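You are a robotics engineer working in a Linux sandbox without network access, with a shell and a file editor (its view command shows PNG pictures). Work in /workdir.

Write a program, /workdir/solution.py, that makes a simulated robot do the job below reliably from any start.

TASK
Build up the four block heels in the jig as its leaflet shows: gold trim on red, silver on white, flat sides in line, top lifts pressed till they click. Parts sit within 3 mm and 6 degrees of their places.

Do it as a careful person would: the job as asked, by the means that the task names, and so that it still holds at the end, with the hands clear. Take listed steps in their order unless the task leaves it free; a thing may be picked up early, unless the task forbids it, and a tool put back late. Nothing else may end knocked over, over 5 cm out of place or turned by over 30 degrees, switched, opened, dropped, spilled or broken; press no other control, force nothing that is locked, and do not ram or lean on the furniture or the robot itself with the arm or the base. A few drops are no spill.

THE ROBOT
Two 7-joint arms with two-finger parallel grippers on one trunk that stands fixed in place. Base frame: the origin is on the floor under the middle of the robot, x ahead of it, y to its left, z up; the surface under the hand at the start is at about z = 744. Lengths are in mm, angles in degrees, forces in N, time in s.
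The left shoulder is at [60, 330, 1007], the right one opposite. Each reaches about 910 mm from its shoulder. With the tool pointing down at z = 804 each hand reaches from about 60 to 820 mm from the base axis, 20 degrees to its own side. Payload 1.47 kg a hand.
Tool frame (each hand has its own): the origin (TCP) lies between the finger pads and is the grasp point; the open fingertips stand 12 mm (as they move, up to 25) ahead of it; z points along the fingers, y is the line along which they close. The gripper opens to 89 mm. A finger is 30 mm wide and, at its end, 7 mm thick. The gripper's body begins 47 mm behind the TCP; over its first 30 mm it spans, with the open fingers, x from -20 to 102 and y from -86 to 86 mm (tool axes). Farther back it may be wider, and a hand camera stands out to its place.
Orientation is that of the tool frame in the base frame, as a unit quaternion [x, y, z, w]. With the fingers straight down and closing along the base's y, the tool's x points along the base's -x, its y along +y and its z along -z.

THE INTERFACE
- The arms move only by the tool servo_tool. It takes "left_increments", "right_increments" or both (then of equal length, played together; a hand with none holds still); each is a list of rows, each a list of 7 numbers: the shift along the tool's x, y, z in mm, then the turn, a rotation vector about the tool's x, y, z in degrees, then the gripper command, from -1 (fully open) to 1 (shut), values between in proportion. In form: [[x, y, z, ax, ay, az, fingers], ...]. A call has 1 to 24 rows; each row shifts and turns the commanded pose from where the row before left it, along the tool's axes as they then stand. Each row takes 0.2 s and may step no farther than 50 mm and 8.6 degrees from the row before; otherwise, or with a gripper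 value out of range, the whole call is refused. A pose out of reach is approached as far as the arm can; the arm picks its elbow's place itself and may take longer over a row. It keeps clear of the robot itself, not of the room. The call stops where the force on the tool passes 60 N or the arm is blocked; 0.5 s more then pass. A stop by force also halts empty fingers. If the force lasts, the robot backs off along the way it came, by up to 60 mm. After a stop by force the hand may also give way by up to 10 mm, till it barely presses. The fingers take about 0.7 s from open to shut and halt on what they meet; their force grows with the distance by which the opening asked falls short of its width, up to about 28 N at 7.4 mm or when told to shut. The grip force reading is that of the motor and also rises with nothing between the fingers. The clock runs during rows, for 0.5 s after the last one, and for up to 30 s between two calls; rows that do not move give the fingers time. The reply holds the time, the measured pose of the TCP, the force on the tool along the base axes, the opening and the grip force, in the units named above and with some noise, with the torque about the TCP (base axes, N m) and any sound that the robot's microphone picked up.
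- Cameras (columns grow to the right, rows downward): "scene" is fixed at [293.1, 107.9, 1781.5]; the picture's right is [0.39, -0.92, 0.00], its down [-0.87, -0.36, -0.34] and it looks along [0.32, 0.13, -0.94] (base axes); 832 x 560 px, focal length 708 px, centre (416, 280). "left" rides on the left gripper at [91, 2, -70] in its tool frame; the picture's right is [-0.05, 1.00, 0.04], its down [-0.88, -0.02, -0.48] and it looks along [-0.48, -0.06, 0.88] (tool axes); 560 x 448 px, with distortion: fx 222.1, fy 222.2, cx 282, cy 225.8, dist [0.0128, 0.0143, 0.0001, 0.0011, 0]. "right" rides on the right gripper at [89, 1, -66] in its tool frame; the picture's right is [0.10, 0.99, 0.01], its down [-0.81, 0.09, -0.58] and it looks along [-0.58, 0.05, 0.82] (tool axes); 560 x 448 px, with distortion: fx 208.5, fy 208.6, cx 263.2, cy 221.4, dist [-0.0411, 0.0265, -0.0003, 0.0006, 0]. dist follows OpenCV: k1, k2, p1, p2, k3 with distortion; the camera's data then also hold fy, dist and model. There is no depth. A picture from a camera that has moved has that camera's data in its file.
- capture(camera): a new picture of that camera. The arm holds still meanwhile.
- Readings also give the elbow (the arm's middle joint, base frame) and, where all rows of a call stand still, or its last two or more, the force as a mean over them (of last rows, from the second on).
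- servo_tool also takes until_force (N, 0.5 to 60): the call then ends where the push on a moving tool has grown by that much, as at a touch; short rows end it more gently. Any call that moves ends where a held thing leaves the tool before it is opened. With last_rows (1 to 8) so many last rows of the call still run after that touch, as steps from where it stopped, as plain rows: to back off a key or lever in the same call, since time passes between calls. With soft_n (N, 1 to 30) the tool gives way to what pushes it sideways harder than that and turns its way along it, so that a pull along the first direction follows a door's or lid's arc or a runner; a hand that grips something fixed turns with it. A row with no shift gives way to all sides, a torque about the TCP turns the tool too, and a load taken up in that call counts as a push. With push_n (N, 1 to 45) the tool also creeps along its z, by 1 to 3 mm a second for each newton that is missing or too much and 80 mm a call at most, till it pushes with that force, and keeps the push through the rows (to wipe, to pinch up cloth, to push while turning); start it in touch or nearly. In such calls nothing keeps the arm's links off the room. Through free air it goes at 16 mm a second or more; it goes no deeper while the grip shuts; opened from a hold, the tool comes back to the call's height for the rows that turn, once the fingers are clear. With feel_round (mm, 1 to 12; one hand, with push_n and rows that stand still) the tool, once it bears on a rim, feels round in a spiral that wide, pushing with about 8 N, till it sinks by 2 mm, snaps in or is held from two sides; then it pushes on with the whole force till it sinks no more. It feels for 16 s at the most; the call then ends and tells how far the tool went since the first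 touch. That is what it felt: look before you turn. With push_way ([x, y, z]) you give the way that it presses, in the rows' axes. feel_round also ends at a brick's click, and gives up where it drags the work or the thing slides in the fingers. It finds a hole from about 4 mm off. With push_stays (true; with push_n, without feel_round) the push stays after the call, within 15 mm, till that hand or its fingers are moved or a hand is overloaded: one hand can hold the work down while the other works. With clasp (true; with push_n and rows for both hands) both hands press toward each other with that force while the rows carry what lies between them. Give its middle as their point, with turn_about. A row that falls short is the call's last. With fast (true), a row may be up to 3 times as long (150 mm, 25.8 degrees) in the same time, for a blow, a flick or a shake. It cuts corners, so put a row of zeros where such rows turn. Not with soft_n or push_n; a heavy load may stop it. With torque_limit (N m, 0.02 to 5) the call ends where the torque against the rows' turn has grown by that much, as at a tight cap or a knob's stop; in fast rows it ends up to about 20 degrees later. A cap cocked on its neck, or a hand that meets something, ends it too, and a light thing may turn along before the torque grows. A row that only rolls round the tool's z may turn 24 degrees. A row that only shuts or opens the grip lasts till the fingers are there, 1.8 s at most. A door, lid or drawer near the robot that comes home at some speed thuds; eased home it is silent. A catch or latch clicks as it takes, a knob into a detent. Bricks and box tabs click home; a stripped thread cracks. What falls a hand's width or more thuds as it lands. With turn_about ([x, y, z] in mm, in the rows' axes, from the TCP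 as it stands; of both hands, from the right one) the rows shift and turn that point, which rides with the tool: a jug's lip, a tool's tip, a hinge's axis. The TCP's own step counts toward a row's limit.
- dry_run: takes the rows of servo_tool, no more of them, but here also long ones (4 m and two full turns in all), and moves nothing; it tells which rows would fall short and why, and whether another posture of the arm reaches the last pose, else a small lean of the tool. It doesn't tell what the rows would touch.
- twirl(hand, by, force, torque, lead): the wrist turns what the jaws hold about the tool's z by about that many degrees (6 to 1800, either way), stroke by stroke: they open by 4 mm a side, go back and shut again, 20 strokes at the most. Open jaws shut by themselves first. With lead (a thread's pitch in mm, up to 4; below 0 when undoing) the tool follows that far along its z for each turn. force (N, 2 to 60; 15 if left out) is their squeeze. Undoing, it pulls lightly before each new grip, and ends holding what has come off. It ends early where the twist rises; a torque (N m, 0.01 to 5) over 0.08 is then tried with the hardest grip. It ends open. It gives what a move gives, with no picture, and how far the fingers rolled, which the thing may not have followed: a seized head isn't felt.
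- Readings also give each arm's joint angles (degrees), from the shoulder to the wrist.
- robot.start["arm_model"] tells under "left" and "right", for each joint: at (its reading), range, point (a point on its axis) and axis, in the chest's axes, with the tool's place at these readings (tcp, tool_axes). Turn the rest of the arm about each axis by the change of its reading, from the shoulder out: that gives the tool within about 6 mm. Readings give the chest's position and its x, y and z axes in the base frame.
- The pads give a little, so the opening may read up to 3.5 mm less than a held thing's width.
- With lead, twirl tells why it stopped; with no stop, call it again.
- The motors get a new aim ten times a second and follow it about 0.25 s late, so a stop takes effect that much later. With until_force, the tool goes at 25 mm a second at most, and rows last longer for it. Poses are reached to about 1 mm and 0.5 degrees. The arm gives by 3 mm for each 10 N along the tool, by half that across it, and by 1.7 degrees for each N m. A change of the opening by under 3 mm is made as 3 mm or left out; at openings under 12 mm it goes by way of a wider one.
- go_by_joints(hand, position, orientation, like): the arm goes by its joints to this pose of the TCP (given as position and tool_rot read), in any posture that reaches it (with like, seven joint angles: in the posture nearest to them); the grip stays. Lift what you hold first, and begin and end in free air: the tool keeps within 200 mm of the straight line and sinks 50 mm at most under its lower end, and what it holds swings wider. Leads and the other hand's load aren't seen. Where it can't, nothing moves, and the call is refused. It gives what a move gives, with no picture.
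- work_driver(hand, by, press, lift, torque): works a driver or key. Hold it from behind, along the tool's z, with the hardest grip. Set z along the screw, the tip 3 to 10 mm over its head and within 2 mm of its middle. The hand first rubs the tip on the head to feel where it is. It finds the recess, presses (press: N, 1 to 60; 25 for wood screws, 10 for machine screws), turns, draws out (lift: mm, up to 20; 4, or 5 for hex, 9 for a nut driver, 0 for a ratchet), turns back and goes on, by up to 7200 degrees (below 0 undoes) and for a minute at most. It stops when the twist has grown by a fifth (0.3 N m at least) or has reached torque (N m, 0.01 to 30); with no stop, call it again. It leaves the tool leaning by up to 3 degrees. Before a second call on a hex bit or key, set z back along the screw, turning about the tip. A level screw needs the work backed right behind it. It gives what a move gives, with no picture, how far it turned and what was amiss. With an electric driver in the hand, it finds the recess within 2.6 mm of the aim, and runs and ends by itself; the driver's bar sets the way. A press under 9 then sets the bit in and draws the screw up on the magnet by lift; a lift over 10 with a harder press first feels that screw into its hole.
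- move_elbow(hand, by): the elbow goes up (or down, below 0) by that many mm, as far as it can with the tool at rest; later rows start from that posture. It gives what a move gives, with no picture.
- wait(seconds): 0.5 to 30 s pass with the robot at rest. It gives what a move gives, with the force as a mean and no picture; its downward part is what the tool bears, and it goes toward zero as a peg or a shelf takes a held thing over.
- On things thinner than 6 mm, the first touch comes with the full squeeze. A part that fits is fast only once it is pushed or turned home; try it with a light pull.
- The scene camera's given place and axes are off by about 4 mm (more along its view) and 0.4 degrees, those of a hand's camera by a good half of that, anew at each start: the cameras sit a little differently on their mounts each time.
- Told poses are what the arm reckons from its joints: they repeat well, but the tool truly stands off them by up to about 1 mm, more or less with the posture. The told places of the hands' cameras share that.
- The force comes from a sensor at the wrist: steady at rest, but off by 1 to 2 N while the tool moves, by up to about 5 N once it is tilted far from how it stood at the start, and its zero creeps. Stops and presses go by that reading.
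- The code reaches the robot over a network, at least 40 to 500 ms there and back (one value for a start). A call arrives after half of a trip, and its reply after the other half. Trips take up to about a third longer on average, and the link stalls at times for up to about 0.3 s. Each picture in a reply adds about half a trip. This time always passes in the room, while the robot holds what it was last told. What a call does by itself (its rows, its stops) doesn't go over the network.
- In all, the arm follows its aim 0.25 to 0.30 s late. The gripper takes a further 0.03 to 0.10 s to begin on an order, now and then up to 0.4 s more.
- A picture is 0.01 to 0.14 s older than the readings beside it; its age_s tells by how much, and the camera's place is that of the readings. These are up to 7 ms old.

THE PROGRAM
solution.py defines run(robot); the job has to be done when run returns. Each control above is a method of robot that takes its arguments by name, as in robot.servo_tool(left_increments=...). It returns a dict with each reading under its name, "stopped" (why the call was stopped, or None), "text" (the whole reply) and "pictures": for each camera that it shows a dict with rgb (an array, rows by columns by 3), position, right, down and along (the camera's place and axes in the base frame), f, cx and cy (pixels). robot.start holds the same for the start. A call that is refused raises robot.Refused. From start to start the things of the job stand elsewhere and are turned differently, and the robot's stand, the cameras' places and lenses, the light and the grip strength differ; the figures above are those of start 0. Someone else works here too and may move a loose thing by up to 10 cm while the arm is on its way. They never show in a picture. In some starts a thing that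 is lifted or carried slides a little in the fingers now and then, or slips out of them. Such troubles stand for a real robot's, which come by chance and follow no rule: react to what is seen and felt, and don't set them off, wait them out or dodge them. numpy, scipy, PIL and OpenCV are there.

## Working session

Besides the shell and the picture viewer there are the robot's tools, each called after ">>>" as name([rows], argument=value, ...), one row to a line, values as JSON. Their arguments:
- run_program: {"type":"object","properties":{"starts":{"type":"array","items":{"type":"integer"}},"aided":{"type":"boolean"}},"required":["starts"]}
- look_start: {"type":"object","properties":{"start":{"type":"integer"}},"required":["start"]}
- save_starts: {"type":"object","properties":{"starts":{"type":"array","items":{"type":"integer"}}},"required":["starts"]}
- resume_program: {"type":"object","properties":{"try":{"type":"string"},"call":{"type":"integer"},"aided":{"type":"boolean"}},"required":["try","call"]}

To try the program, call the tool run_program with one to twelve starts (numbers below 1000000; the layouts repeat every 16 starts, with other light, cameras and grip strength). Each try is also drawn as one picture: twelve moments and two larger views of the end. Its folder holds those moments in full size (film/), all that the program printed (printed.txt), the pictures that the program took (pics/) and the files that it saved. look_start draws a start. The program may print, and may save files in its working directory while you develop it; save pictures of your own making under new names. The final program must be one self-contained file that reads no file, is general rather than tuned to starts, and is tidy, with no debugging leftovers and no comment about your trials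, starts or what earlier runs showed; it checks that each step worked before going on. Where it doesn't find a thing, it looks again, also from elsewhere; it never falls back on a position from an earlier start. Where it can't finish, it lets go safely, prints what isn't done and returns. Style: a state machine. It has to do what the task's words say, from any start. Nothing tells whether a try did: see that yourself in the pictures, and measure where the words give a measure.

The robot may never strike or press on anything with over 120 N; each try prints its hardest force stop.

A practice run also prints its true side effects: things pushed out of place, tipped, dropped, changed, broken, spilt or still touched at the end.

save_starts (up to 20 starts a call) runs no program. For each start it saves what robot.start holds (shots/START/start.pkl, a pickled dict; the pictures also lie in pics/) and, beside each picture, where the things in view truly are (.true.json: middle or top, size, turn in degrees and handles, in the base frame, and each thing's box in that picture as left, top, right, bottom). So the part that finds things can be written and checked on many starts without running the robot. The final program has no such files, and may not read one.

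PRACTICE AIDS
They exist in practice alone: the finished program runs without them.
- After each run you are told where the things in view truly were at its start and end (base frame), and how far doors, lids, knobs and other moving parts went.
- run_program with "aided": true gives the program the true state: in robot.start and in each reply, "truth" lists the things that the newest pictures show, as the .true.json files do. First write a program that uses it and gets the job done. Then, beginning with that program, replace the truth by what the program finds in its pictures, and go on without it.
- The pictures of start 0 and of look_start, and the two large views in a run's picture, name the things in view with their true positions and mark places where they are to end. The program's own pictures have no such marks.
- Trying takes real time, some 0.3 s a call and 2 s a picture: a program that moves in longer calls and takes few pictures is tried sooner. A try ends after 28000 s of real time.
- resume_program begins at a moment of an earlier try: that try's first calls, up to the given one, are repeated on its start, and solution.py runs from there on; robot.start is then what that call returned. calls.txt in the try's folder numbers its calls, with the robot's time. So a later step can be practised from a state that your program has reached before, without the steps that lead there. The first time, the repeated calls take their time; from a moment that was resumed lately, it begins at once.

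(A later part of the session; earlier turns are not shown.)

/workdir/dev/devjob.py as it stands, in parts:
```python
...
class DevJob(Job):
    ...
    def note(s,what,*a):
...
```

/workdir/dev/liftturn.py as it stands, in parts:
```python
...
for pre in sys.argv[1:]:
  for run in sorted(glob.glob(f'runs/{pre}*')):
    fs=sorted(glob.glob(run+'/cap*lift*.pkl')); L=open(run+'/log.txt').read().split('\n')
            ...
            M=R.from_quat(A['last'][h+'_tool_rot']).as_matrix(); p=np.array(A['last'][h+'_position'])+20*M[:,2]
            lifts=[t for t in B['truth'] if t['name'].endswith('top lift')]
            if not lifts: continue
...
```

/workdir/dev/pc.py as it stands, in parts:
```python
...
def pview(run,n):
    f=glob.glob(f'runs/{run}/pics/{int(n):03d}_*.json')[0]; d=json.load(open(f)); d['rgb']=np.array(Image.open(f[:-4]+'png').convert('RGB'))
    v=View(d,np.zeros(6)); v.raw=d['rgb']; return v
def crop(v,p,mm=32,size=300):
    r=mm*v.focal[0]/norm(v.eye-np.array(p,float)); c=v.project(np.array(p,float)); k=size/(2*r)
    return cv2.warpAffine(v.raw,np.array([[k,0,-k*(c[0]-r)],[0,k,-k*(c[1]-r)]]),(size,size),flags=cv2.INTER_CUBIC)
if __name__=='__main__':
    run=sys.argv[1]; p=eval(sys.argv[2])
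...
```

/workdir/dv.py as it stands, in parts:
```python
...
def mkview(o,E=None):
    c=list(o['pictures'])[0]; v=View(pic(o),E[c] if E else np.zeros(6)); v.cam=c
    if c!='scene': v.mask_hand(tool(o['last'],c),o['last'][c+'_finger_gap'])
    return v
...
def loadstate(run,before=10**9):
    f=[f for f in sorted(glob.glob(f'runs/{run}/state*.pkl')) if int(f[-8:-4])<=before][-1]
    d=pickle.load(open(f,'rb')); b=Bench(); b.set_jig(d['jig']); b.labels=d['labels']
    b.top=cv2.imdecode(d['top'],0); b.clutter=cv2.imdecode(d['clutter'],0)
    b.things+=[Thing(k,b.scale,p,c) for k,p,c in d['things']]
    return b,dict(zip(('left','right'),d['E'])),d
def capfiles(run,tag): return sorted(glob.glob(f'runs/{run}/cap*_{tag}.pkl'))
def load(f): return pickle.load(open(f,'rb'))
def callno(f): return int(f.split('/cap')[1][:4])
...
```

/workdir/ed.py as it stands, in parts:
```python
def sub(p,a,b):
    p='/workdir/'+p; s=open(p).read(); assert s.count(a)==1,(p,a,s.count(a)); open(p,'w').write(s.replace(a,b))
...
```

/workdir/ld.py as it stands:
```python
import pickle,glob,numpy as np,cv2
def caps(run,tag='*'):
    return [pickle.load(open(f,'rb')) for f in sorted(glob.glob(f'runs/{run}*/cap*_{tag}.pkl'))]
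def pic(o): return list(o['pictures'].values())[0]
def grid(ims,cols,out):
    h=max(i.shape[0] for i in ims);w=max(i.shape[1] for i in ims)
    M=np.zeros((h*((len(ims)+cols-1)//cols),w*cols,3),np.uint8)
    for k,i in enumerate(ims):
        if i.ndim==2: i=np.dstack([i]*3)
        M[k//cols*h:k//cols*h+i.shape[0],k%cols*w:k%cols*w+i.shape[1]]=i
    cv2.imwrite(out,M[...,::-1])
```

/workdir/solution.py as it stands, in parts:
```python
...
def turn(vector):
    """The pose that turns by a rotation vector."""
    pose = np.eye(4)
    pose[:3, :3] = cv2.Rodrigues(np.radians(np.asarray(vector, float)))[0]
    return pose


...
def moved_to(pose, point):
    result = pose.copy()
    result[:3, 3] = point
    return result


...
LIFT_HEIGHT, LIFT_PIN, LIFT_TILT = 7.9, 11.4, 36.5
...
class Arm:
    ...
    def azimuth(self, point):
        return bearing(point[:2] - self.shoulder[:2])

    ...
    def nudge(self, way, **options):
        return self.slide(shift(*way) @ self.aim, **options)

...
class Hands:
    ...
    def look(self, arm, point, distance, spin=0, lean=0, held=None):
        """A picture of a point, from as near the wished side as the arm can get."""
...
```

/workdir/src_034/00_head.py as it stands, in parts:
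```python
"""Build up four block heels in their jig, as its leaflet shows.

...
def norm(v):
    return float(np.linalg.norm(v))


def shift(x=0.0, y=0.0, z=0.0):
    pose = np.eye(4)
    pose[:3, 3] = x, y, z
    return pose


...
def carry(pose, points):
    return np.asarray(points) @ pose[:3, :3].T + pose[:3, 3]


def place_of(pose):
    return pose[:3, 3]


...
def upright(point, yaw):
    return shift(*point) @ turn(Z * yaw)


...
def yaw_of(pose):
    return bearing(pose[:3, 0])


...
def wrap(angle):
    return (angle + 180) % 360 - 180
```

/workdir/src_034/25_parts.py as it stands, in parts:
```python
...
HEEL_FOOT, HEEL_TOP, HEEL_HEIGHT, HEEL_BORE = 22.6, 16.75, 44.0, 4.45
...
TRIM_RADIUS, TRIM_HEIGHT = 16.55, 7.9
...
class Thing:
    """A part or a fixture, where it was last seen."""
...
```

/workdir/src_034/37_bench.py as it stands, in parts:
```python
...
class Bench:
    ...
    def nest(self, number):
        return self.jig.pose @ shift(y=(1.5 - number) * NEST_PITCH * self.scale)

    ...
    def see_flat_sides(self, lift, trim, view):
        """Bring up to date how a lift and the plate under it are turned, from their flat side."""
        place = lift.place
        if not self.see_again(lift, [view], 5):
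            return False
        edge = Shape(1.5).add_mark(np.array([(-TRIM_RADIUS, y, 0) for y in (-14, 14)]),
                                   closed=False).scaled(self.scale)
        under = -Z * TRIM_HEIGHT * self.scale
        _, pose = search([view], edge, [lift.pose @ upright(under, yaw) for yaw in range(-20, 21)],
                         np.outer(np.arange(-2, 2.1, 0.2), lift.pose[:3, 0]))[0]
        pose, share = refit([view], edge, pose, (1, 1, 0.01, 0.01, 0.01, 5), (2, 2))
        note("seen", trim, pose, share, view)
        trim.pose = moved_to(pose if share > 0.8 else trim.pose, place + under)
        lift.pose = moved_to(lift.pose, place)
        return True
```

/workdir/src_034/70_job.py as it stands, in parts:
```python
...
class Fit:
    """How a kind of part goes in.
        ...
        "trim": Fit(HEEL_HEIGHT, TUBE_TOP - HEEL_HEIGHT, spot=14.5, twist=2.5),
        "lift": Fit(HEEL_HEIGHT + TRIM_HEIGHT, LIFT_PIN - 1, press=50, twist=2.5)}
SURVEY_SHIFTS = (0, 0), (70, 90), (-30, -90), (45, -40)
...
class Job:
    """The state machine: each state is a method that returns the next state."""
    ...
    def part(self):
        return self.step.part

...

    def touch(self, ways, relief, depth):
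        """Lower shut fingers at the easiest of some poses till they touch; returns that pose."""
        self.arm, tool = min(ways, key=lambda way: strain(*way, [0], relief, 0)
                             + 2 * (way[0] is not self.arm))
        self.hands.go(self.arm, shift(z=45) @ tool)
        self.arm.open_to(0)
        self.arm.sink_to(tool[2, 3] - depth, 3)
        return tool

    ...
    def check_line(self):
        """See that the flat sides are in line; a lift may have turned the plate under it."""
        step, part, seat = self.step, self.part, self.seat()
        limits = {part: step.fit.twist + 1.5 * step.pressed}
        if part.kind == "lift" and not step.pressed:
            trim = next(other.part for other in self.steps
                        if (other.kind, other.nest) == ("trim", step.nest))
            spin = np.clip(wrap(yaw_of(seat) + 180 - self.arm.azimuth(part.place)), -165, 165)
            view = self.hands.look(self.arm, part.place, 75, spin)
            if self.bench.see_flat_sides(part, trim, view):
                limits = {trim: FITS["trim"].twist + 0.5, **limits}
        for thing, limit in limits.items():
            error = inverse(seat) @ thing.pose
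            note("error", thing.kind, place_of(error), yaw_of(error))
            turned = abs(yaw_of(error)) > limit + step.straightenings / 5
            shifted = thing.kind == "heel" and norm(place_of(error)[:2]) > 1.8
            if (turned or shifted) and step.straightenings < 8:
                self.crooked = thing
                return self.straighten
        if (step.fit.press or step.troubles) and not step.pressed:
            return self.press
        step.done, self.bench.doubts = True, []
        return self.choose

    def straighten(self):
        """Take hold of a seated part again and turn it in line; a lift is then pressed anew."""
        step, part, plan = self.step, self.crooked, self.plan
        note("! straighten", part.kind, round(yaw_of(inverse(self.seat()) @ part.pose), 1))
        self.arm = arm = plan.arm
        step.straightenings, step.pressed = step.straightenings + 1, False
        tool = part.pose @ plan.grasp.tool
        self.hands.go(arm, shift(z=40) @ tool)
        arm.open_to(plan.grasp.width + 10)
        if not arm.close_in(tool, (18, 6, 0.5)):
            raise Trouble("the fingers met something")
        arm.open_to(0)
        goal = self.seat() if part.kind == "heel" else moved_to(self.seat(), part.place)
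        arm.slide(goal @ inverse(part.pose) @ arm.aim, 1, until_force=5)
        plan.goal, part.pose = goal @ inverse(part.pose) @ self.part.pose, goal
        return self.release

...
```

```bash
cd /workdir && cat lg.sh; for a in "024_start14 lift_1" "025_start24 lift_2" "025_start47 lift_3" "026_start28 lift_1"; do set -- $a; ./lg.sh $1 "${2/_/ }" 170 | sed -n '/carry_over/,/check_line/p' | head -22 | grep -v "STATE\|capture\|go_by"; echo; done
```

```text
#!/bin/sh
# lg.sh run 'step regex' : the log of a step
awk -v p="STATE $2" '/^# STATE/{on=($0~p)} on' runs/$1*/log.txt | grep -v ' capture ' | sed -e "s/{'until_force': \([0-9]*\)}/u\1/" -e 's/stopped in row \([0-9]*\) ([a-z]* hand)/stop\1/' -e 's/  */ /g' -e 's/servo //' | cut -c1-${3:-190}
# held lift share 0.70 moved [0.15 0.18 0.01] turned [0. 0. 0.6] true-est [-0.5 0.6 0.6] yaw 0.9 tilt 3/0.2
# spot [1.3 0.25]
399 708.2 l [ 1.4 -0.46 20.95] u5 p [569.9, 282.8, 857.9] F [0.3, 1.0, 0.6] gap 32.8 27.5 
400 709.1 l [ 0.29 -0.13 3. ] u5 p [570.5, 283.2, 855.5] F [0.3, 0.8, 0.9] gap 32.8 27.9 
401 710.0 l [-0.01 0.07 3. ] u5 p [570.7, 283.5, 852.7] F [0.6, 0.9, 0.6] gap 32.8 28.5 
402 713.1 l [ 0.06 0.22 16.42] u4 p [570.5, 283.2, 838.9] F [-0.1, 0.6, 2.3] gap 32.8 27.7 stop11: touch
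# left 0.10742388718290385
403 714.4 l [0. 0. 0.] p [570.2, 283.6, 838.6] F [0.5, 0.8, 0.7] gap 41.0 0.0 
404 715.9 l [ -0.42 0.07 -35. ] p [570.5, 283.1, 873.5] F [0.5, 0.8, 0.8] gap 41.0 0.0 
# seen lift share 0.78 moved [0.1 0.1 0. ] turned [-0. 0. 1.3] true-est [0.2 0.2 1. ] yaw 0.4 tilt 0/0.0

# held lift share 0.81 moved [-0.19 -0.05 -0.05] turned [-0.1 1.3 0.5] true-est [0.7 0.4 0.6] yaw 1.7 tilt 2/1.5
# spot [-0.2 0.1]
424 868.5 l [-4.13 -0.14 19.82] u5 p [608.4, 145.7, 852.1] F [0.2, -0.3, -0.2] gap 35.6 27.7 
425 869.7 l [-0.5 -0.3 2.97] u5 p [607.0, 146.0, 849.2] F [-0.3, -0.4, -0.8] gap 36.0 28.2 
426 870.9 l [-0.76 0.38 2.9 ] u5 p [607.8, 145.9, 846.3] F [0.0, -0.4, -0.7] gap 36.0 28.3 
427 874.5 l [-4.09 0.04 16.83] u4 p [607.9, 145.6, 833.3] F [-0.3, -0.5, 0.0] gap 36.0 28.1 stop12: touch
# left 1.403152531808928
428 876.1 l [0. 0. 0.] p [608.1, 146.5, 833.3] F [0.0, -0.4, -0.5] gap 42.8 0.0 
429 878.0 l [ 8.33 -0.01 -33.99] p [608.0, 146.2, 868.3] F [-0.3, -0.5, -0.2] gap 42.8 0.0 
# seen lift share 0.89 moved [ 0.69 -0.1 0. ] turned [-0. -0. 2.6] true-est [-0.3 0.7 1.8] yaw -0.4 tilt 0/0.0

# held lift share 0.83 moved [0.01 0.01 0.01] turned [0. 0.4 0.3] true-est [-0.4 -0.8 0.3] yaw 0.6 tilt 3/0.2
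# spot [0.4 0.85]
577 1122.6 r [ 1.4 -0.97 20.94] u5 p [679.0, -33.9, 849.2] F [0.4, -0.6, 0.8] gap 32.8 26.0 
578 1123.7 r [0.48 0.05 2.98] u5 p [679.5, -33.7, 846.0] F [0.7, -0.1, 0.7] gap 32.8 26.1 
579 1124.7 r [0.23 0.13 2.99] u5 p [679.5, -33.8, 843.1] F [0.4, -0.1, 0.7] gap 32.8 25.8 
580 1127.9 r [ 0.78 0. 16.4 ] u4 p [680.9, -33.7, 831.4] F [-0.1, -0.7, 2.1] gap 32.8 25.7 stop11: touch
# left 1.4563802644378256
581 1129.2 r [-0.16 0.03 -0.62] p [680.0, -34.6, 831.2] F [0.2, -0.5, 0.9] gap 32.8 26.5 
582 1131.1 r [0. 0. 0.] p [680.1, -34.5, 831.3] F [-0.1, -0.5, 0.4] gap 40.7 0.1 
583 1132.8 r [ -1.62 0.17 -34.96] p [679.9, -33.7, 866.4] F [0.2, -0.1, 0.5] gap 40.7 0.1 
# seen lift share 0.81 moved [ 0.35 -0.22 0. ] turned [0. 0. 0.5] true-est [-1.1 -0.4 1.1] yaw -0.3 tilt 0/0.0

# held lift share 0.74 moved [-0.43 0.23 0.02] turned [0. 1.8 0.3] true-est [1. 0.5 1.2] yaw 0.8 tilt 1/1.8
# spot [0.4 1.15]
380 728.8 l [ 2.11 -1.43 20.8 ] u5 p [626.0, 159.5, 849.7] F [0.7, 0.2, 0.0] gap 33.2 27.9 
381 729.9 l [ 0.32 -0.43 2.99] u5 p [626.2, 160.7, 846.5] F [0.6, 0.1, -0.1] gap 33.6 27.8 
382 731.0 l [0.25 0.17 2.99] u5 p [626.4, 160.7, 843.5] F [0.6, 0.1, -0.2] gap 33.6 28.4 
383 734.4 l [ 0.73 0.16 16.57] u4 p [627.0, 159.6, 831.3] F [0.2, 0.0, 0.6] gap 33.6 27.9 stop12: touch
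# left 0.7478651925110853
384 735.9 l [0. 0. 0.] p [627.0, 159.8, 831.2] F [0.6, 0.1, -0.1] gap 41.2 0.0 
385 737.6 l [ -1.33 0.03 -34.97] p [626.8, 159.9, 866.4] F [0.6, 0.1, -0.2] gap 41.2 0.0 
# seen lift share 0.91 moved [-0.48 -0.6 0. ] turned [-0. 0. 4.6] true-est [0.9 0.5 0.7] yaw -0.3 tilt 0/0.0
```

```bash
cd /workdir && cat > dev/flat.py <<'E'
import dv,sys
from dv import *
from dev.pc import crop,pview
def cases(prefixes):
  for pre in prefixes:
    for run in sorted(glob.glob(f'runs/{pre}*')):
      run=run[5:]
      for f in capfiles(run,'lift*check_line'):
        o=load(f); n=int(f.split('_lift')[1][0])-1; b,E,d=loadstate(run,callno(f)); v=mkview(o,E); v.raw=pic(o)['rgb']
        seat=b.nest(n)@shift(z=(HEEL_HEIGHT+TRIM_HEIGHT)*b.scale); T={}
        for k,name in(('lift','top lift'),('trim','trim'),('heel','block heel')):
            c=[t for t in o['truth'] if name in t['name'] and 'rack' not in t['name'] and norm((t['centre']-place_of(seat))[:2])<5]
            if c: T[k]=c[0]
        if len(T)==3 and T['lift']['tilt']<5: yield f'{run[:3]}_{run[9:]}:{callno(f)}',b,v,seat,T
if __name__=='__main__':
    ims=[crop(pview('034_start101',584),(620,121,795),22,300)[30:190]]
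    for name,b,v,seat,T in cases(['024','025','026']):
        d=wrap(T['trim']['yaw']-T['heel']['yaw'])
        if abs(d)>=4:
            im=crop(v,carry(seat,(-9,0,-4)),22,300)[30:190].copy(); cv2.putText(im,f"{name} {d} lift {wrap(T['lift']['yaw']-T['heel']['yaw'])}",(3,152),0,.5,(255,255,0)); ims.append(im)
    while len(ims)%4: ims.append(ims[0]*0)
    cv2.imwrite('v/a.png',(255*(np.vstack([np.hstack(ims[i:i+4]) for i in range(0,len(ims),4)])[...,::-1]/255)**.7).astype(np.uint8))
E
python3 -m dev.flat
```

```text
(no output)
```

View /workdir/v/a.png

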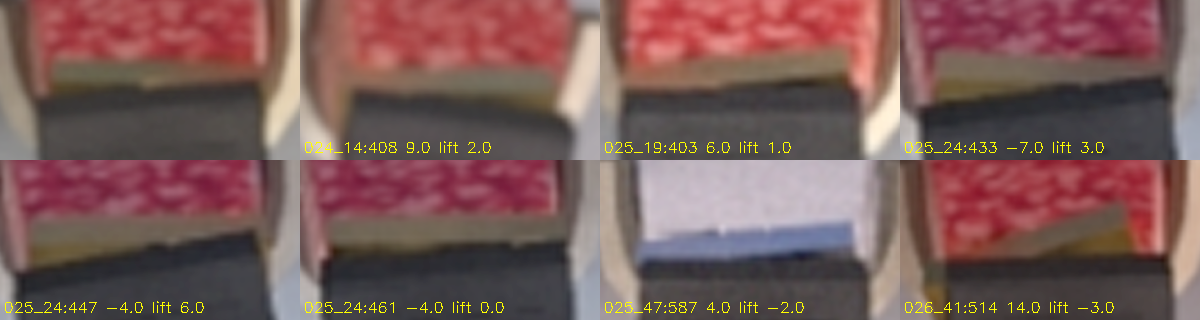

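```bash
cd /workdir && cat > dev/flat2.py <<'E'
import dv,sys
from dv import *
from dev.flat import cases
from dev.pc import pview
import os
def small(v,p):
    v.raw=None; return v
def allcases():
    b,E,d=loadstate('026_start21'); v=pview('034_start101',584)
    z=798+1.75*b.scale
    yield '034_101:584',b,v,upright((629,121,z),-2),dict(lift=dict(yaw=-92),trim=dict(yaw=-99),heel=dict(yaw=-92))
    yield from cases(['024','025','026','033'])
if __name__=='__main__':
    out=[]
    for name,b,v,seat,T in allcases():
        lift=Thing('lift',b.scale,upright(place_of(seat),T['lift']['yaw']+90)); trim=Thing('trim',b.scale,seat@shift(z=-TRIM_HEIGHT*b.scale))
        b.things=[b.jig]; got=[]; dv.note=lambda *a: got.append(a)
        ok=b.see_flat_sides(lift,trim,v); pose,share=got[-1][2:4]
        true=wrap(T['trim']['yaw']+90-yaw_of(seat)); est=wrap(yaw_of(pose)-yaw_of(seat))
        out.append((est-true,share))
        if abs(est-true)>2 or share<=.8 or abs(true)>3.5 or not ok: print(name,ok,f'true {true:.1f} est {est:.1f} share {share:.2f} f {v.focal[0]:.0f} d {norm(v.eye-lift.place):.0f}')
    out=np.array(out); print(len(out),out[:,0].std(),np.percentile(np.abs(out[:,0]),[50,90,97]),(out[:,1]<=.8).mean())
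E
python3 -m dev.flat2
```

```text
034_101:584 True true -7.0 est -14.0 share 0.42 f 249 d 164
024_14:408 True true 8.6 est 10.8 share 0.84 f 230 d 164
025_19:403 True true 5.2 est 3.2 share 0.89 f 210 d 172
025_24:433 True true -7.8 est -9.0 share 0.95 f 213 d 173
025_24:447 True true -4.8 est -11.1 share 0.53 f 213 d 173
025_24:461 True true -4.8 est -5.1 share 1.00 f 213 d 173
025_47:587 True true 6.2 est 3.8 share 0.95 f 227 d 167
025_47:615 True true 3.2 est 0.5 share 1.00 f 227 d 167
026_27:385 True true 5.1 est 5.9 share 1.00 f 241 d 166
026_27:399 True true 2.1 est -0.5 share 1.00 f 241 d 166
026_27:413 True true 2.1 est -2.9 share 1.00 f 241 d 166
026_28:438 True true -2.7 est -8.3 share 0.68 f 232 d 170
026_41:514 True true 17.4 est 18.9 share 0.79 f 252 d 168
026_41:598 True true 0.4 est 11.9 share 0.47 f 249 d 171
033_57:796 True true 7.4 est 7.6 share 0.88 f 226 d 164
033_57:939 True true -179.6 est -0.3 share 0.89 f 226 d 164
033_58:1275 True true -179.8 est 1.6 share 1.00 f 256 d 163
033_59:683 True true -179.8 est 1.0 share 1.00 f 202 d 164
033_59:863 True true -178.8 est 1.9 share 1.00 f 202 d 164
90 37.27112929668108 [  0.5    2.93 179.75] 0.05555555555555555
```

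```bash
cd /workdir && cat > dev/bystate.py <<'E'
import sys,glob,pickle,re,numpy as np,collections
stat=collections.defaultdict(list)
for pre in sys.argv[1:]:
  for run in sorted(glob.glob(f'runs/{pre}*')):
    S=[(int(m[2]),m[1]) for m in re.findall(r'# STATE (.*) (\w+) call (\d+)',open(run+'/log.txt').read())]
    last=[]
    for f in sorted(glob.glob(run+'/cap*.pkl')):
        tag=f.split('/')[-1].split('_',2)[2][:-4]; n=int(f.split('/cap')[1][:4])
        T=pickle.load(open(f,'rb')).get('truth',[]); K=[t for t in T if 'block heel' in t['name']]
        for t in T:
            kind='trim' if 'trim' in t['name'] else 'lift' if t['name'].endswith('top lift') else 'heel' if 'block heel' in t['name'] else None
            if not kind or t['tilt']>5 or (kind=='heel' and tag.startswith('heel')): continue
            if kind!='heel' and not any(np.hypot(*np.subtract(x['centre'],t['centre'])[:2])<4 and 22<t['centre'][2]-x['centre'][2]<34 for x in K): continue
            o=[x for x in last if x[0]==kind and np.hypot(*np.subtract(x[1],t['centre'])[:2])<6]
            if o:
                st=[s for c,s in S if o[0][3]<=c<n and s in('insert','straighten','press')]
                d=(t['yaw']-o[0][2]+180)%360-180
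                if len(st)==1: stat[kind,tag[:4],st[0]].append((d,run[5:8]+'_'+run[14:]+':'+str(n)))
                last.remove(o[0])
            last.append((kind,t['centre'],t['yaw'],n))
for k,v in sorted(stat.items()): print(k,len(v),sum(abs(d)==2 for d,_ in v),' '.join(f'{d:.0f}@{w}' for d,w in v if abs(d)>=3)[:400])
E
python3 -m dev.bystate 024 025 026
```

```text
('heel', 'keep', 'insert') 76 0 -4@024_13:176 -5@024_31:202 3@025_23:180 4@025_47:208 3@026_21:173 3@026_22:175
('heel', 'keep', 'press') 76 0 
('heel', 'lift', 'insert') 278 5 -3@025_24:513
('heel', 'lift', 'press') 268 0 
('heel', 'lift', 'straighten') 128 1 -3@026_41:525
('heel', 'trim', 'insert') 272 1 
('heel', 'tube', 'insert') 272 4 4@024_31:254 -3@026_22:251
('lift', 'lift', 'insert') 91 0 
('lift', 'lift', 'press') 146 0 
('lift', 'lift', 'straighten') 59 2 -4@024_13:416 -4@024_14:419 5@024_14:466 7@024_31:432 3@025_24:444 -6@025_24:458 -3@025_47:446 4@025_47:460 -4@025_47:598 4@025_47:612 -5@026_27:396 -3@026_27:410 10@026_27:424 -4@026_27:548 4@026_27:562 -4@026_28:400 -5@026_28:449 3@026_28:463 -3@026_28:575 -16@026_41:525 16@026_41:553 3@026_42:499
('trim', 'lift', 'insert') 281 4 3@024_10:463 8@024_14:405 5@025_19:401 3@025_19:500 -7@025_24:430 9@025_24:513 3@025_47:432 6@025_47:584 5@026_27:382 -3@026_28:386 3@026_33:388 8@026_41:463
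('trim', 'lift', 'press') 271 2 
('trim', 'lift', 'straighten') 131 0 -10@024_14:419 -4@025_19:413 3@025_24:444 5@025_24:472 -7@025_24:541 -4@025_24:569 -3@025_47:446 -3@025_47:598 -3@026_27:396 -4@026_27:548 3@026_28:463 -14@026_41:525 -14@026_41:528
('trim', 'trim', 'insert') 102 0 
```

```bash
cd /workdir
python3 - <<'E'
import glob,pickle,numpy as np
for run in sorted(glob.glob('runs/02[456]*')):
    rows=[]
    for tag in ('keeper-carry_over','keeper-check','trim1-carry_over','lift4-check'):
        fs=sorted(glob.glob(f'{run}/cap*_{tag}.pkl'))
        if not fs: continue
        T=pickle.load(open(fs[-1],'rb'))['truth']; K=sorted([t for t in T if 'block heel' in t['name']],key=lambda t:-t['centre'][1])
        k=[t for t in T if 'keeper' in t['name']]
        if tag=='keeper-check' and k: ky=k[0]['yaw']
        rows.append([t['yaw'] for t in K])
    if len(rows)>1: print(run[5:],' | '.join(' '.join('%2d'%((y-ky+90)%180-90) for y in r) for r in rows))
E
./lg.sh 024_start31 keeper 170 | sed -n '/carry_over/,/check_line/p' | head -32 | grep -v "STATE\|capture\|go_by"; sed -n 125,215p src/50_grasp.py; grep -n "def relief" -A22 src/37_bench.py; grep -n "class Relief" -A28 src/*.py | cut -d- -f3-
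```

```text
024_start10  0  0  0  0 | -1  0  0  0 |  0  0  0 -1 | -1 -1  0  0
024_start13  0  0 -1  0 | -3  0 -1  0 | -3 -1 -1  0 | -1  0  0  0
024_start14  0  1  0  1 |  0  1  0  1 |  0  0  0  0 |  1  0  0  0
024_start31  0  0 -1  0 |  0 -5 -1  0 |  0 -1 -1  0
025_start18 -1  0  0  1 | -1  0  0  1 |  0  1  0  0 |  0 -1  0 -1
025_start19  1  0  0  0 |  1  0  0  0 |  0  0  0  0 | -1  1 -1  1
025_start23 -1 -1  0  0 | -1 -1  2  0 | -1  0  2  0 |  1  0  2 -1
025_start24  0 -1  1  0 |  0 -1  1  0 |  0  0  0  0 |  0  0 -3  0
025_start47  1  0 -1  0 |  1  0  2  0 |  1  0  2  0 |  0  0  2  0
026_start21  1 -1  0 -1 |  1 -1  3 -1
026_start22 -1 -1  1  0 | -1 -2  4  0 |  0  0  1 -1 |  0  0  1  0
026_start27  0 -1  0  0 |  0 -1  0  0 |  0  1  1  0 |  0  0  1  0
026_start28  0  0  1 -1 |  0  0  1 -1 |  0  0  1 -1 |  0  0  0 -1
026_start33  0  1  0  1 |  0  1  0  1 |  2  1  1  0 |  2  1  1  0
026_start36  0  0 -1  0 |  0  0 -1  0 |  0  0  0  2 |  0  0  1  2
026_start41  0  0 -1 -1 |  0  0 -1 -1 |  0  0  0 -1 |  0  0  0  0
026_start42 -1  0 -1  0 | -1  0 -1  0 |  0  0  0  0 |  0  0  0  0
026_start45  0 -1  0  0 |  0 -1  0  0 |  0 -1  1  0 |  0  0  0 -1
192 352.4 l [ 0.03 0.04 12. ] p [642.0, -1.8, 840.0] F [-0.2, -0.1, -0.9] gap 17.5 27.8 
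# held keeper share 0.93 moved [-0.62 0.05 -0.11] turned [-0. 0.1 -0.1] true-est [ 0.2 -3.2 0.2] yaw 0.2 tilt 0/0.1
# seen jig share 0.98 moved [-0.19 0.08 -0.01] turned [ 0. 0. -0.] 
# spot [0. 0.]
194 355.2 l [ 0.7 0.24 29. ] u5 p [642.6, -2.3, 809.9] F [-0.1, 0.2, -0.5] gap 17.5 27.1 
195 356.1 l [-0.05 0.21 3. ] u5 p [642.1, -2.4, 807.3] F [-0.3, 0.0, -0.9] gap 17.5 28.6 
196 357.1 l [-0.09 -0.04 3. ] u5 p [642.6, -2.2, 804.5] F [-0.3, 0.0, -1.0] gap 17.5 28.0 
197 359.1 l [0.04 0.23 9.03] u4 p [642.8, -0.7, 799.2] F [0.0, 1.8, -0.2] gap 17.5 27.9 stop7: touch
# left 17.094325763424763
198 362.9 l [0. 0. 0.] {'push_n': 6, 'feel_round': 3, 'push_way': [0.007393170528006479, 0.0025742468360390645, 0.9999693566718781]} p [642.3, -0.4, 783.4] F [-0.4, -0.8,
199 365.3 l [ -0.11 -0.19 -11.78] u4 p [642.5, -0.6, 795.7] F [-0.4, -0.1, -1.1] gap 17.5 28.1 
# felt [ 0.32 1.59 13.59]
200 366.6 l [0. 0. 0.] p [642.6, -0.5, 795.6] F [-0.1, -0.1, 0.1] gap 24.7 0.1 
201 368.3 l [ -0.62 -0.93 -49.99] p [642.5, -0.2, 845.5] F [-0.2, -0.1, 0.1] gap 24.7 0.1 
# seen keeper share 0.94 moved [0.38 0.47 0. ] turned [ 0. 0. -0.1] true-est [-0.6 0. 0.7] yaw 0.5 tilt 0/0.1
        return math.inf
    joints, stretch = arm.posture(tool)
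    return (4 / max(room, 0.5) + (180 - tilt_of(tool)) / 40 + (joints[6] / 170) ** 2
            + (joints[4] / 80) ** 2 + (joints[5] < 14) + 12 / stretch + 1.5 * max(14 - stretch, 0))


class Planner:
    """Finds the next move of one part: into its seat, or to where it is easier to take.

    A toppled part is tipped up by a quarter turn at a time; only a tube needs no tipping.
    Poses of the tool like those that have failed to get the part are shunned.
    """

    def __init__(self, bench, arms, part, seat, failed):
        self.bench, self.arms, self.part, self.seat, self.failed = bench, arms, part, seat, failed
        self.relief = bench.relief(without=part)
        self.toppled = tilt_of(part.pose) > 60 and part.kind != "tube"

    def lying_cost(self, arm, grasp, pose, least=1):
        tool = pose @ grasp.tool
        failures = sum(norm(place_of(tool - other)) < 30 and norm((tool - other)[:3, :3]) < 0.5
                       for other in self.failed)
        return grasp.cost + 6 * failures + strain(arm, tool, (grasp.opening, grasp.width),
                                                  self.relief, least)

    def clears_bench(self, arm, grasp, pose):
        return arm.bulk(pose @ grasp.tool, grasp.width)[:, 2].min() > self.bench.level

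    def seating(self, arm, grasp):
        """The cost and the pose of the easiest way round in which the part can be seated."""
        step = {"tube": 30, "keeper": 180}.get(self.part.kind, 360)
        above = shift(z={"keeper": 45, "tube": 15, "lift": 8}.get(self.part.kind, 1))
        seats = [self.seat @ turn(Z * yaw) for yaw in range(0, 360, step)]
        costs = [1.5 * strain(arm, above @ seat @ grasp.tool, [grasp.width + 8], self.relief)
                 if grasp.good_for == SEATING else math.inf for seat in seats]
        return min(costs), seats[np.argmin(costs)]

    def tipping(self, arm, grasp):
        """The cost and the pose of the easiest place at which the part can be set down tipped."""
        least, best = math.inf, None
        for cost, pose in self.tipped_stopovers if grasp.good_for >= TIPPING else ():
            if cost + 1 > least or not self.clears_bench(arm, grasp, pose):
                break
            cost += strain(arm, pose @ grasp.tool, [grasp.opening], self.relief, 3)
            if cost < least:
                least, best = cost, pose
        return least, best

    def tipped_stopovers(self):
        """Where the part could rest on its next face toward upright."""
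        kind, pose, tilt = self.part.kind, self.part.pose, tilt_of(self.part.pose)
        side, up = {"heel": (HEEL_SIDE_TILT, 0), "keeper": (90, 41)}.get(kind, (87, LIFT_TILT))
        if tilt > 170:
            return self.stopovers(turn(-Y * side))[:600]
        hinge = unit(np.cross(pose[:3, 2], Z))
        return self.stopovers(turn(hinge * (tilt - (side if tilt > 112 else up))) @ pose)[:600]

    def stopovers(self, attitude):
        """The costs and the poses in which the part could lie so on the mat, the handiest first."""
        if self.part.kind == "lift" and tilt_of(attitude) < 15:
            attitude = turn(-Y * LIFT_TILT)
        rest = self.part.shape.grounded(attitude)
        spots = level_grid(BENCH_LOW, BENCH_HIGH, 15, self.bench.level).reshape(-1, 3)
        spots = spots[grown(self.bench.top, -60)[cells_of(spots)] > 0]
        detours = (np.linalg.norm(spots - self.part.place, axis=1) / 250
                   + np.linalg.norm(spots - place_of(self.seat), axis=1) / 170)
        outline = carry(rest, self.part.shape.edges[::3, 0]) * [1, 1, 0] + 3 * Z
        found = []
        for yaw in range(0, 360, 10 if self.part.kind == "keeper" else 30):
            rooms = self.relief.room(spots[:, None] + carry(turn(Z * yaw), outline))
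            found += [(detour + 30 / room, spot, yaw)
                      for spot, detour, room in zip(spots, detours, rooms) if room >= 12]
        found.sort(key=lambda item: item[0])
        return [(cost, upright(spot, yaw) @ rest)
                for cost, spot, yaw in found[:400] + found[400::7]]

    def resting_place(self, arm, grasp):
        """Where the arm can lay the part down as it holds it."""
        poses = (pose for _, pose in self.stopovers(self.part.pose)
                 if math.isfinite(self.lying_cost(arm, grasp, pose, 5)))
        return next(poses, self.part.pose)

    def best(self):
        """The cheapest plan, if there is any; either end of a lying tube may be its top."""
        part, plan = self.part, self.cheapest()
        if part.kind == "tube" and tilt_of(part.pose) > 60:
            pose = part.pose
            part.pose = pose @ shift(z=TUBE_LENGTH * self.bench.scale) @ turn(X * 180)
            plan, part.pose = min((plan, pose), (self.cheapest(), part.pose),
                                  key=lambda way: way[0].cost)
45:    def relief(self, without=None):
46-        things = [thing for thing in self.things if thing is not without]
47-        return Relief(np.maximum(self.clutter, heights_of(things, self.level)), self.level)
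48-
49-    def screens(self, thing):
50-        """The bodies that may hide some of a thing."""
51-        low, high = thing.corners.min(0) - (50, 50, -1), thing.corners.max(0) + 50
52-        return [other.body for other in self.things if other is not thing
53-                and np.all((other.corners.max(0) > low) & (other.corners.min(0) < high))]
54-
55-    def overlaps(self, thing):
56-        """Whether a thing would reach well into a known one."""
57-        edges = thing.shape.edges[:, 0]
58-        core = carry(thing.pose, (edges + edges.mean(0)) / 2)
59-        return any(shape.holds(carry(inverse(pose), core)).mean() > 0.1
60-                   for shape, pose in self.screens(thing))
61-
62-    def nest(self, number):
63-        return self.jig.pose @ shift(y=(1.5 - number) * NEST_PITCH * self.scale)
64-
65-    # The jig.
66-
67-    def set_jig(self, values):
src/35_plan.py:105:class Relief:
    """What stands on the bench, for telling how much room the hand has."""

    MARGINS = np.array([-1, 0, 1, 2, 3, 5, 8, 12, 18, 26, 36])

    def __init__(self, heights, level):
        self.level = level
        layers = itertools.accumulate(np.diff(self.MARGINS[1:]), grown, initial=heights)
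        self.layers = np.stack(list(layers), -1)

    def room(self, points):
        """How far a cloud of points is from anything as high as they are; -1 if inside it."""
        free = self.layers[cells_of(points)] < points[..., 2:] - self.level
        return self.MARGINS[free.all(-2).sum(-1)]
```

```bash
cd /workdir && python3 - <<'E'
from ed import *
p='src/70_job.py'
sub(p,'''"lift": Fit(HEEL_HEIGHT + TRIM_HEIGHT, LIFT_PIN - 1, press=50, twist=2.5)}''','''"lift": Fit(HEEL_HEIGHT + TRIM_HEIGHT, LIFT_PIN - 1, release=3, press=50, twist=2.5)}''')
sub(p,'''    def touch(self, ways, relief, depth):''','''    def see_trim(self, trim):
        """See how the plate under the lift is turned; in doubt, from other places."""
        arm, seat = self.arm, self.seat()
        spin = np.clip(wrap(yaw_of(seat) + 180 - arm.azimuth(trim.place)), -165, 165)
        for beyond, lean in ((48, 20), (0, 0), (25, 20)):
            view = self.hands.look(arm, carry(seat, (beyond, 0, 5)), 65, spin, lean)
            if self.bench.see_flat_sides(self.part, trim, view):
                return True
        return False

    def touch(self, ways, relief, depth):''')
sub(p,'''            spin = np.clip(wrap(yaw_of(seat) + 180 - self.arm.azimuth(part.place)), -165, 165)
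            view = self.hands.look(self.arm, part.place, 75, spin)
            if self.bench.see_flat_sides(part, trim, view):
''','''            if self.see_trim(trim):
''')
sub(p,'''        step.straightenings, step.pressed = step.straightenings + 1, False
''','''        free = 2.5 * (part.kind == "lift" and not step.pressed)
        step.straightenings, step.pressed = step.straightenings + 1, False
''')
sub(p,'''        goal = self.seat() if part.kind == "heel" else moved_to(self.seat(), part.place)
''','''        arm.nudge(Z * free)
        goal = self.seat() if part.kind == "heel" else moved_to(self.seat(), part.place)
''')
p='src/37_bench.py'
sub(p,'''        lift.pose = moved_to(lift.pose, place)
        return True''','''        lift.pose = moved_to(lift.pose, place)
        return share > 0.8''')
E
cat > dev/twist.py <<'E'


_rng=np.random.default_rng(); TWIST=None
_carry=Job.carry_over; _line=Job.check_line; _see=Job.see_trim
def carry_over(s):
    global TWIST
    if TWIST is None: TWIST=int(s.robot.start['pictures']['left']['f']*10)%2==0; s.robot.note('! TWIST',TWIST)
    r=_carry(s)
    if TWIST and s.step.kind=='trim': s.plan.goal=s.plan.goal@turn(Z*_rng.choice([-1,1])*_rng.uniform(3,10))
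    return r
def check_line(s):
    if TWIST and s.step.kind=='trim': s.part.pose=moved_to(s.seat(),s.part.place)
    return _line(s)
def see_trim(s,trim):
    tag=s.robot.tag; seat=s.seat(); spin=np.clip(wrap(yaw_of(seat)+180-s.arm.azimuth(trim.place)),-165,165)
    if s.step.straightenings==0:
      for b,l in((0,0),(25,20),(70,25)):
        s.robot.tag=tag[:5]+f'-x{b}'; s.hands.look(s.arm,carry(seat,(b,0,5)),65,spin,l)
    s.robot.tag=tag; return _see(s,trim)
Job.carry_over,Job.check_line,Job.see_trim=carry_over,check_line,see_trim
E
./build.sh dev/twist.py
```

```text
(no output)
```

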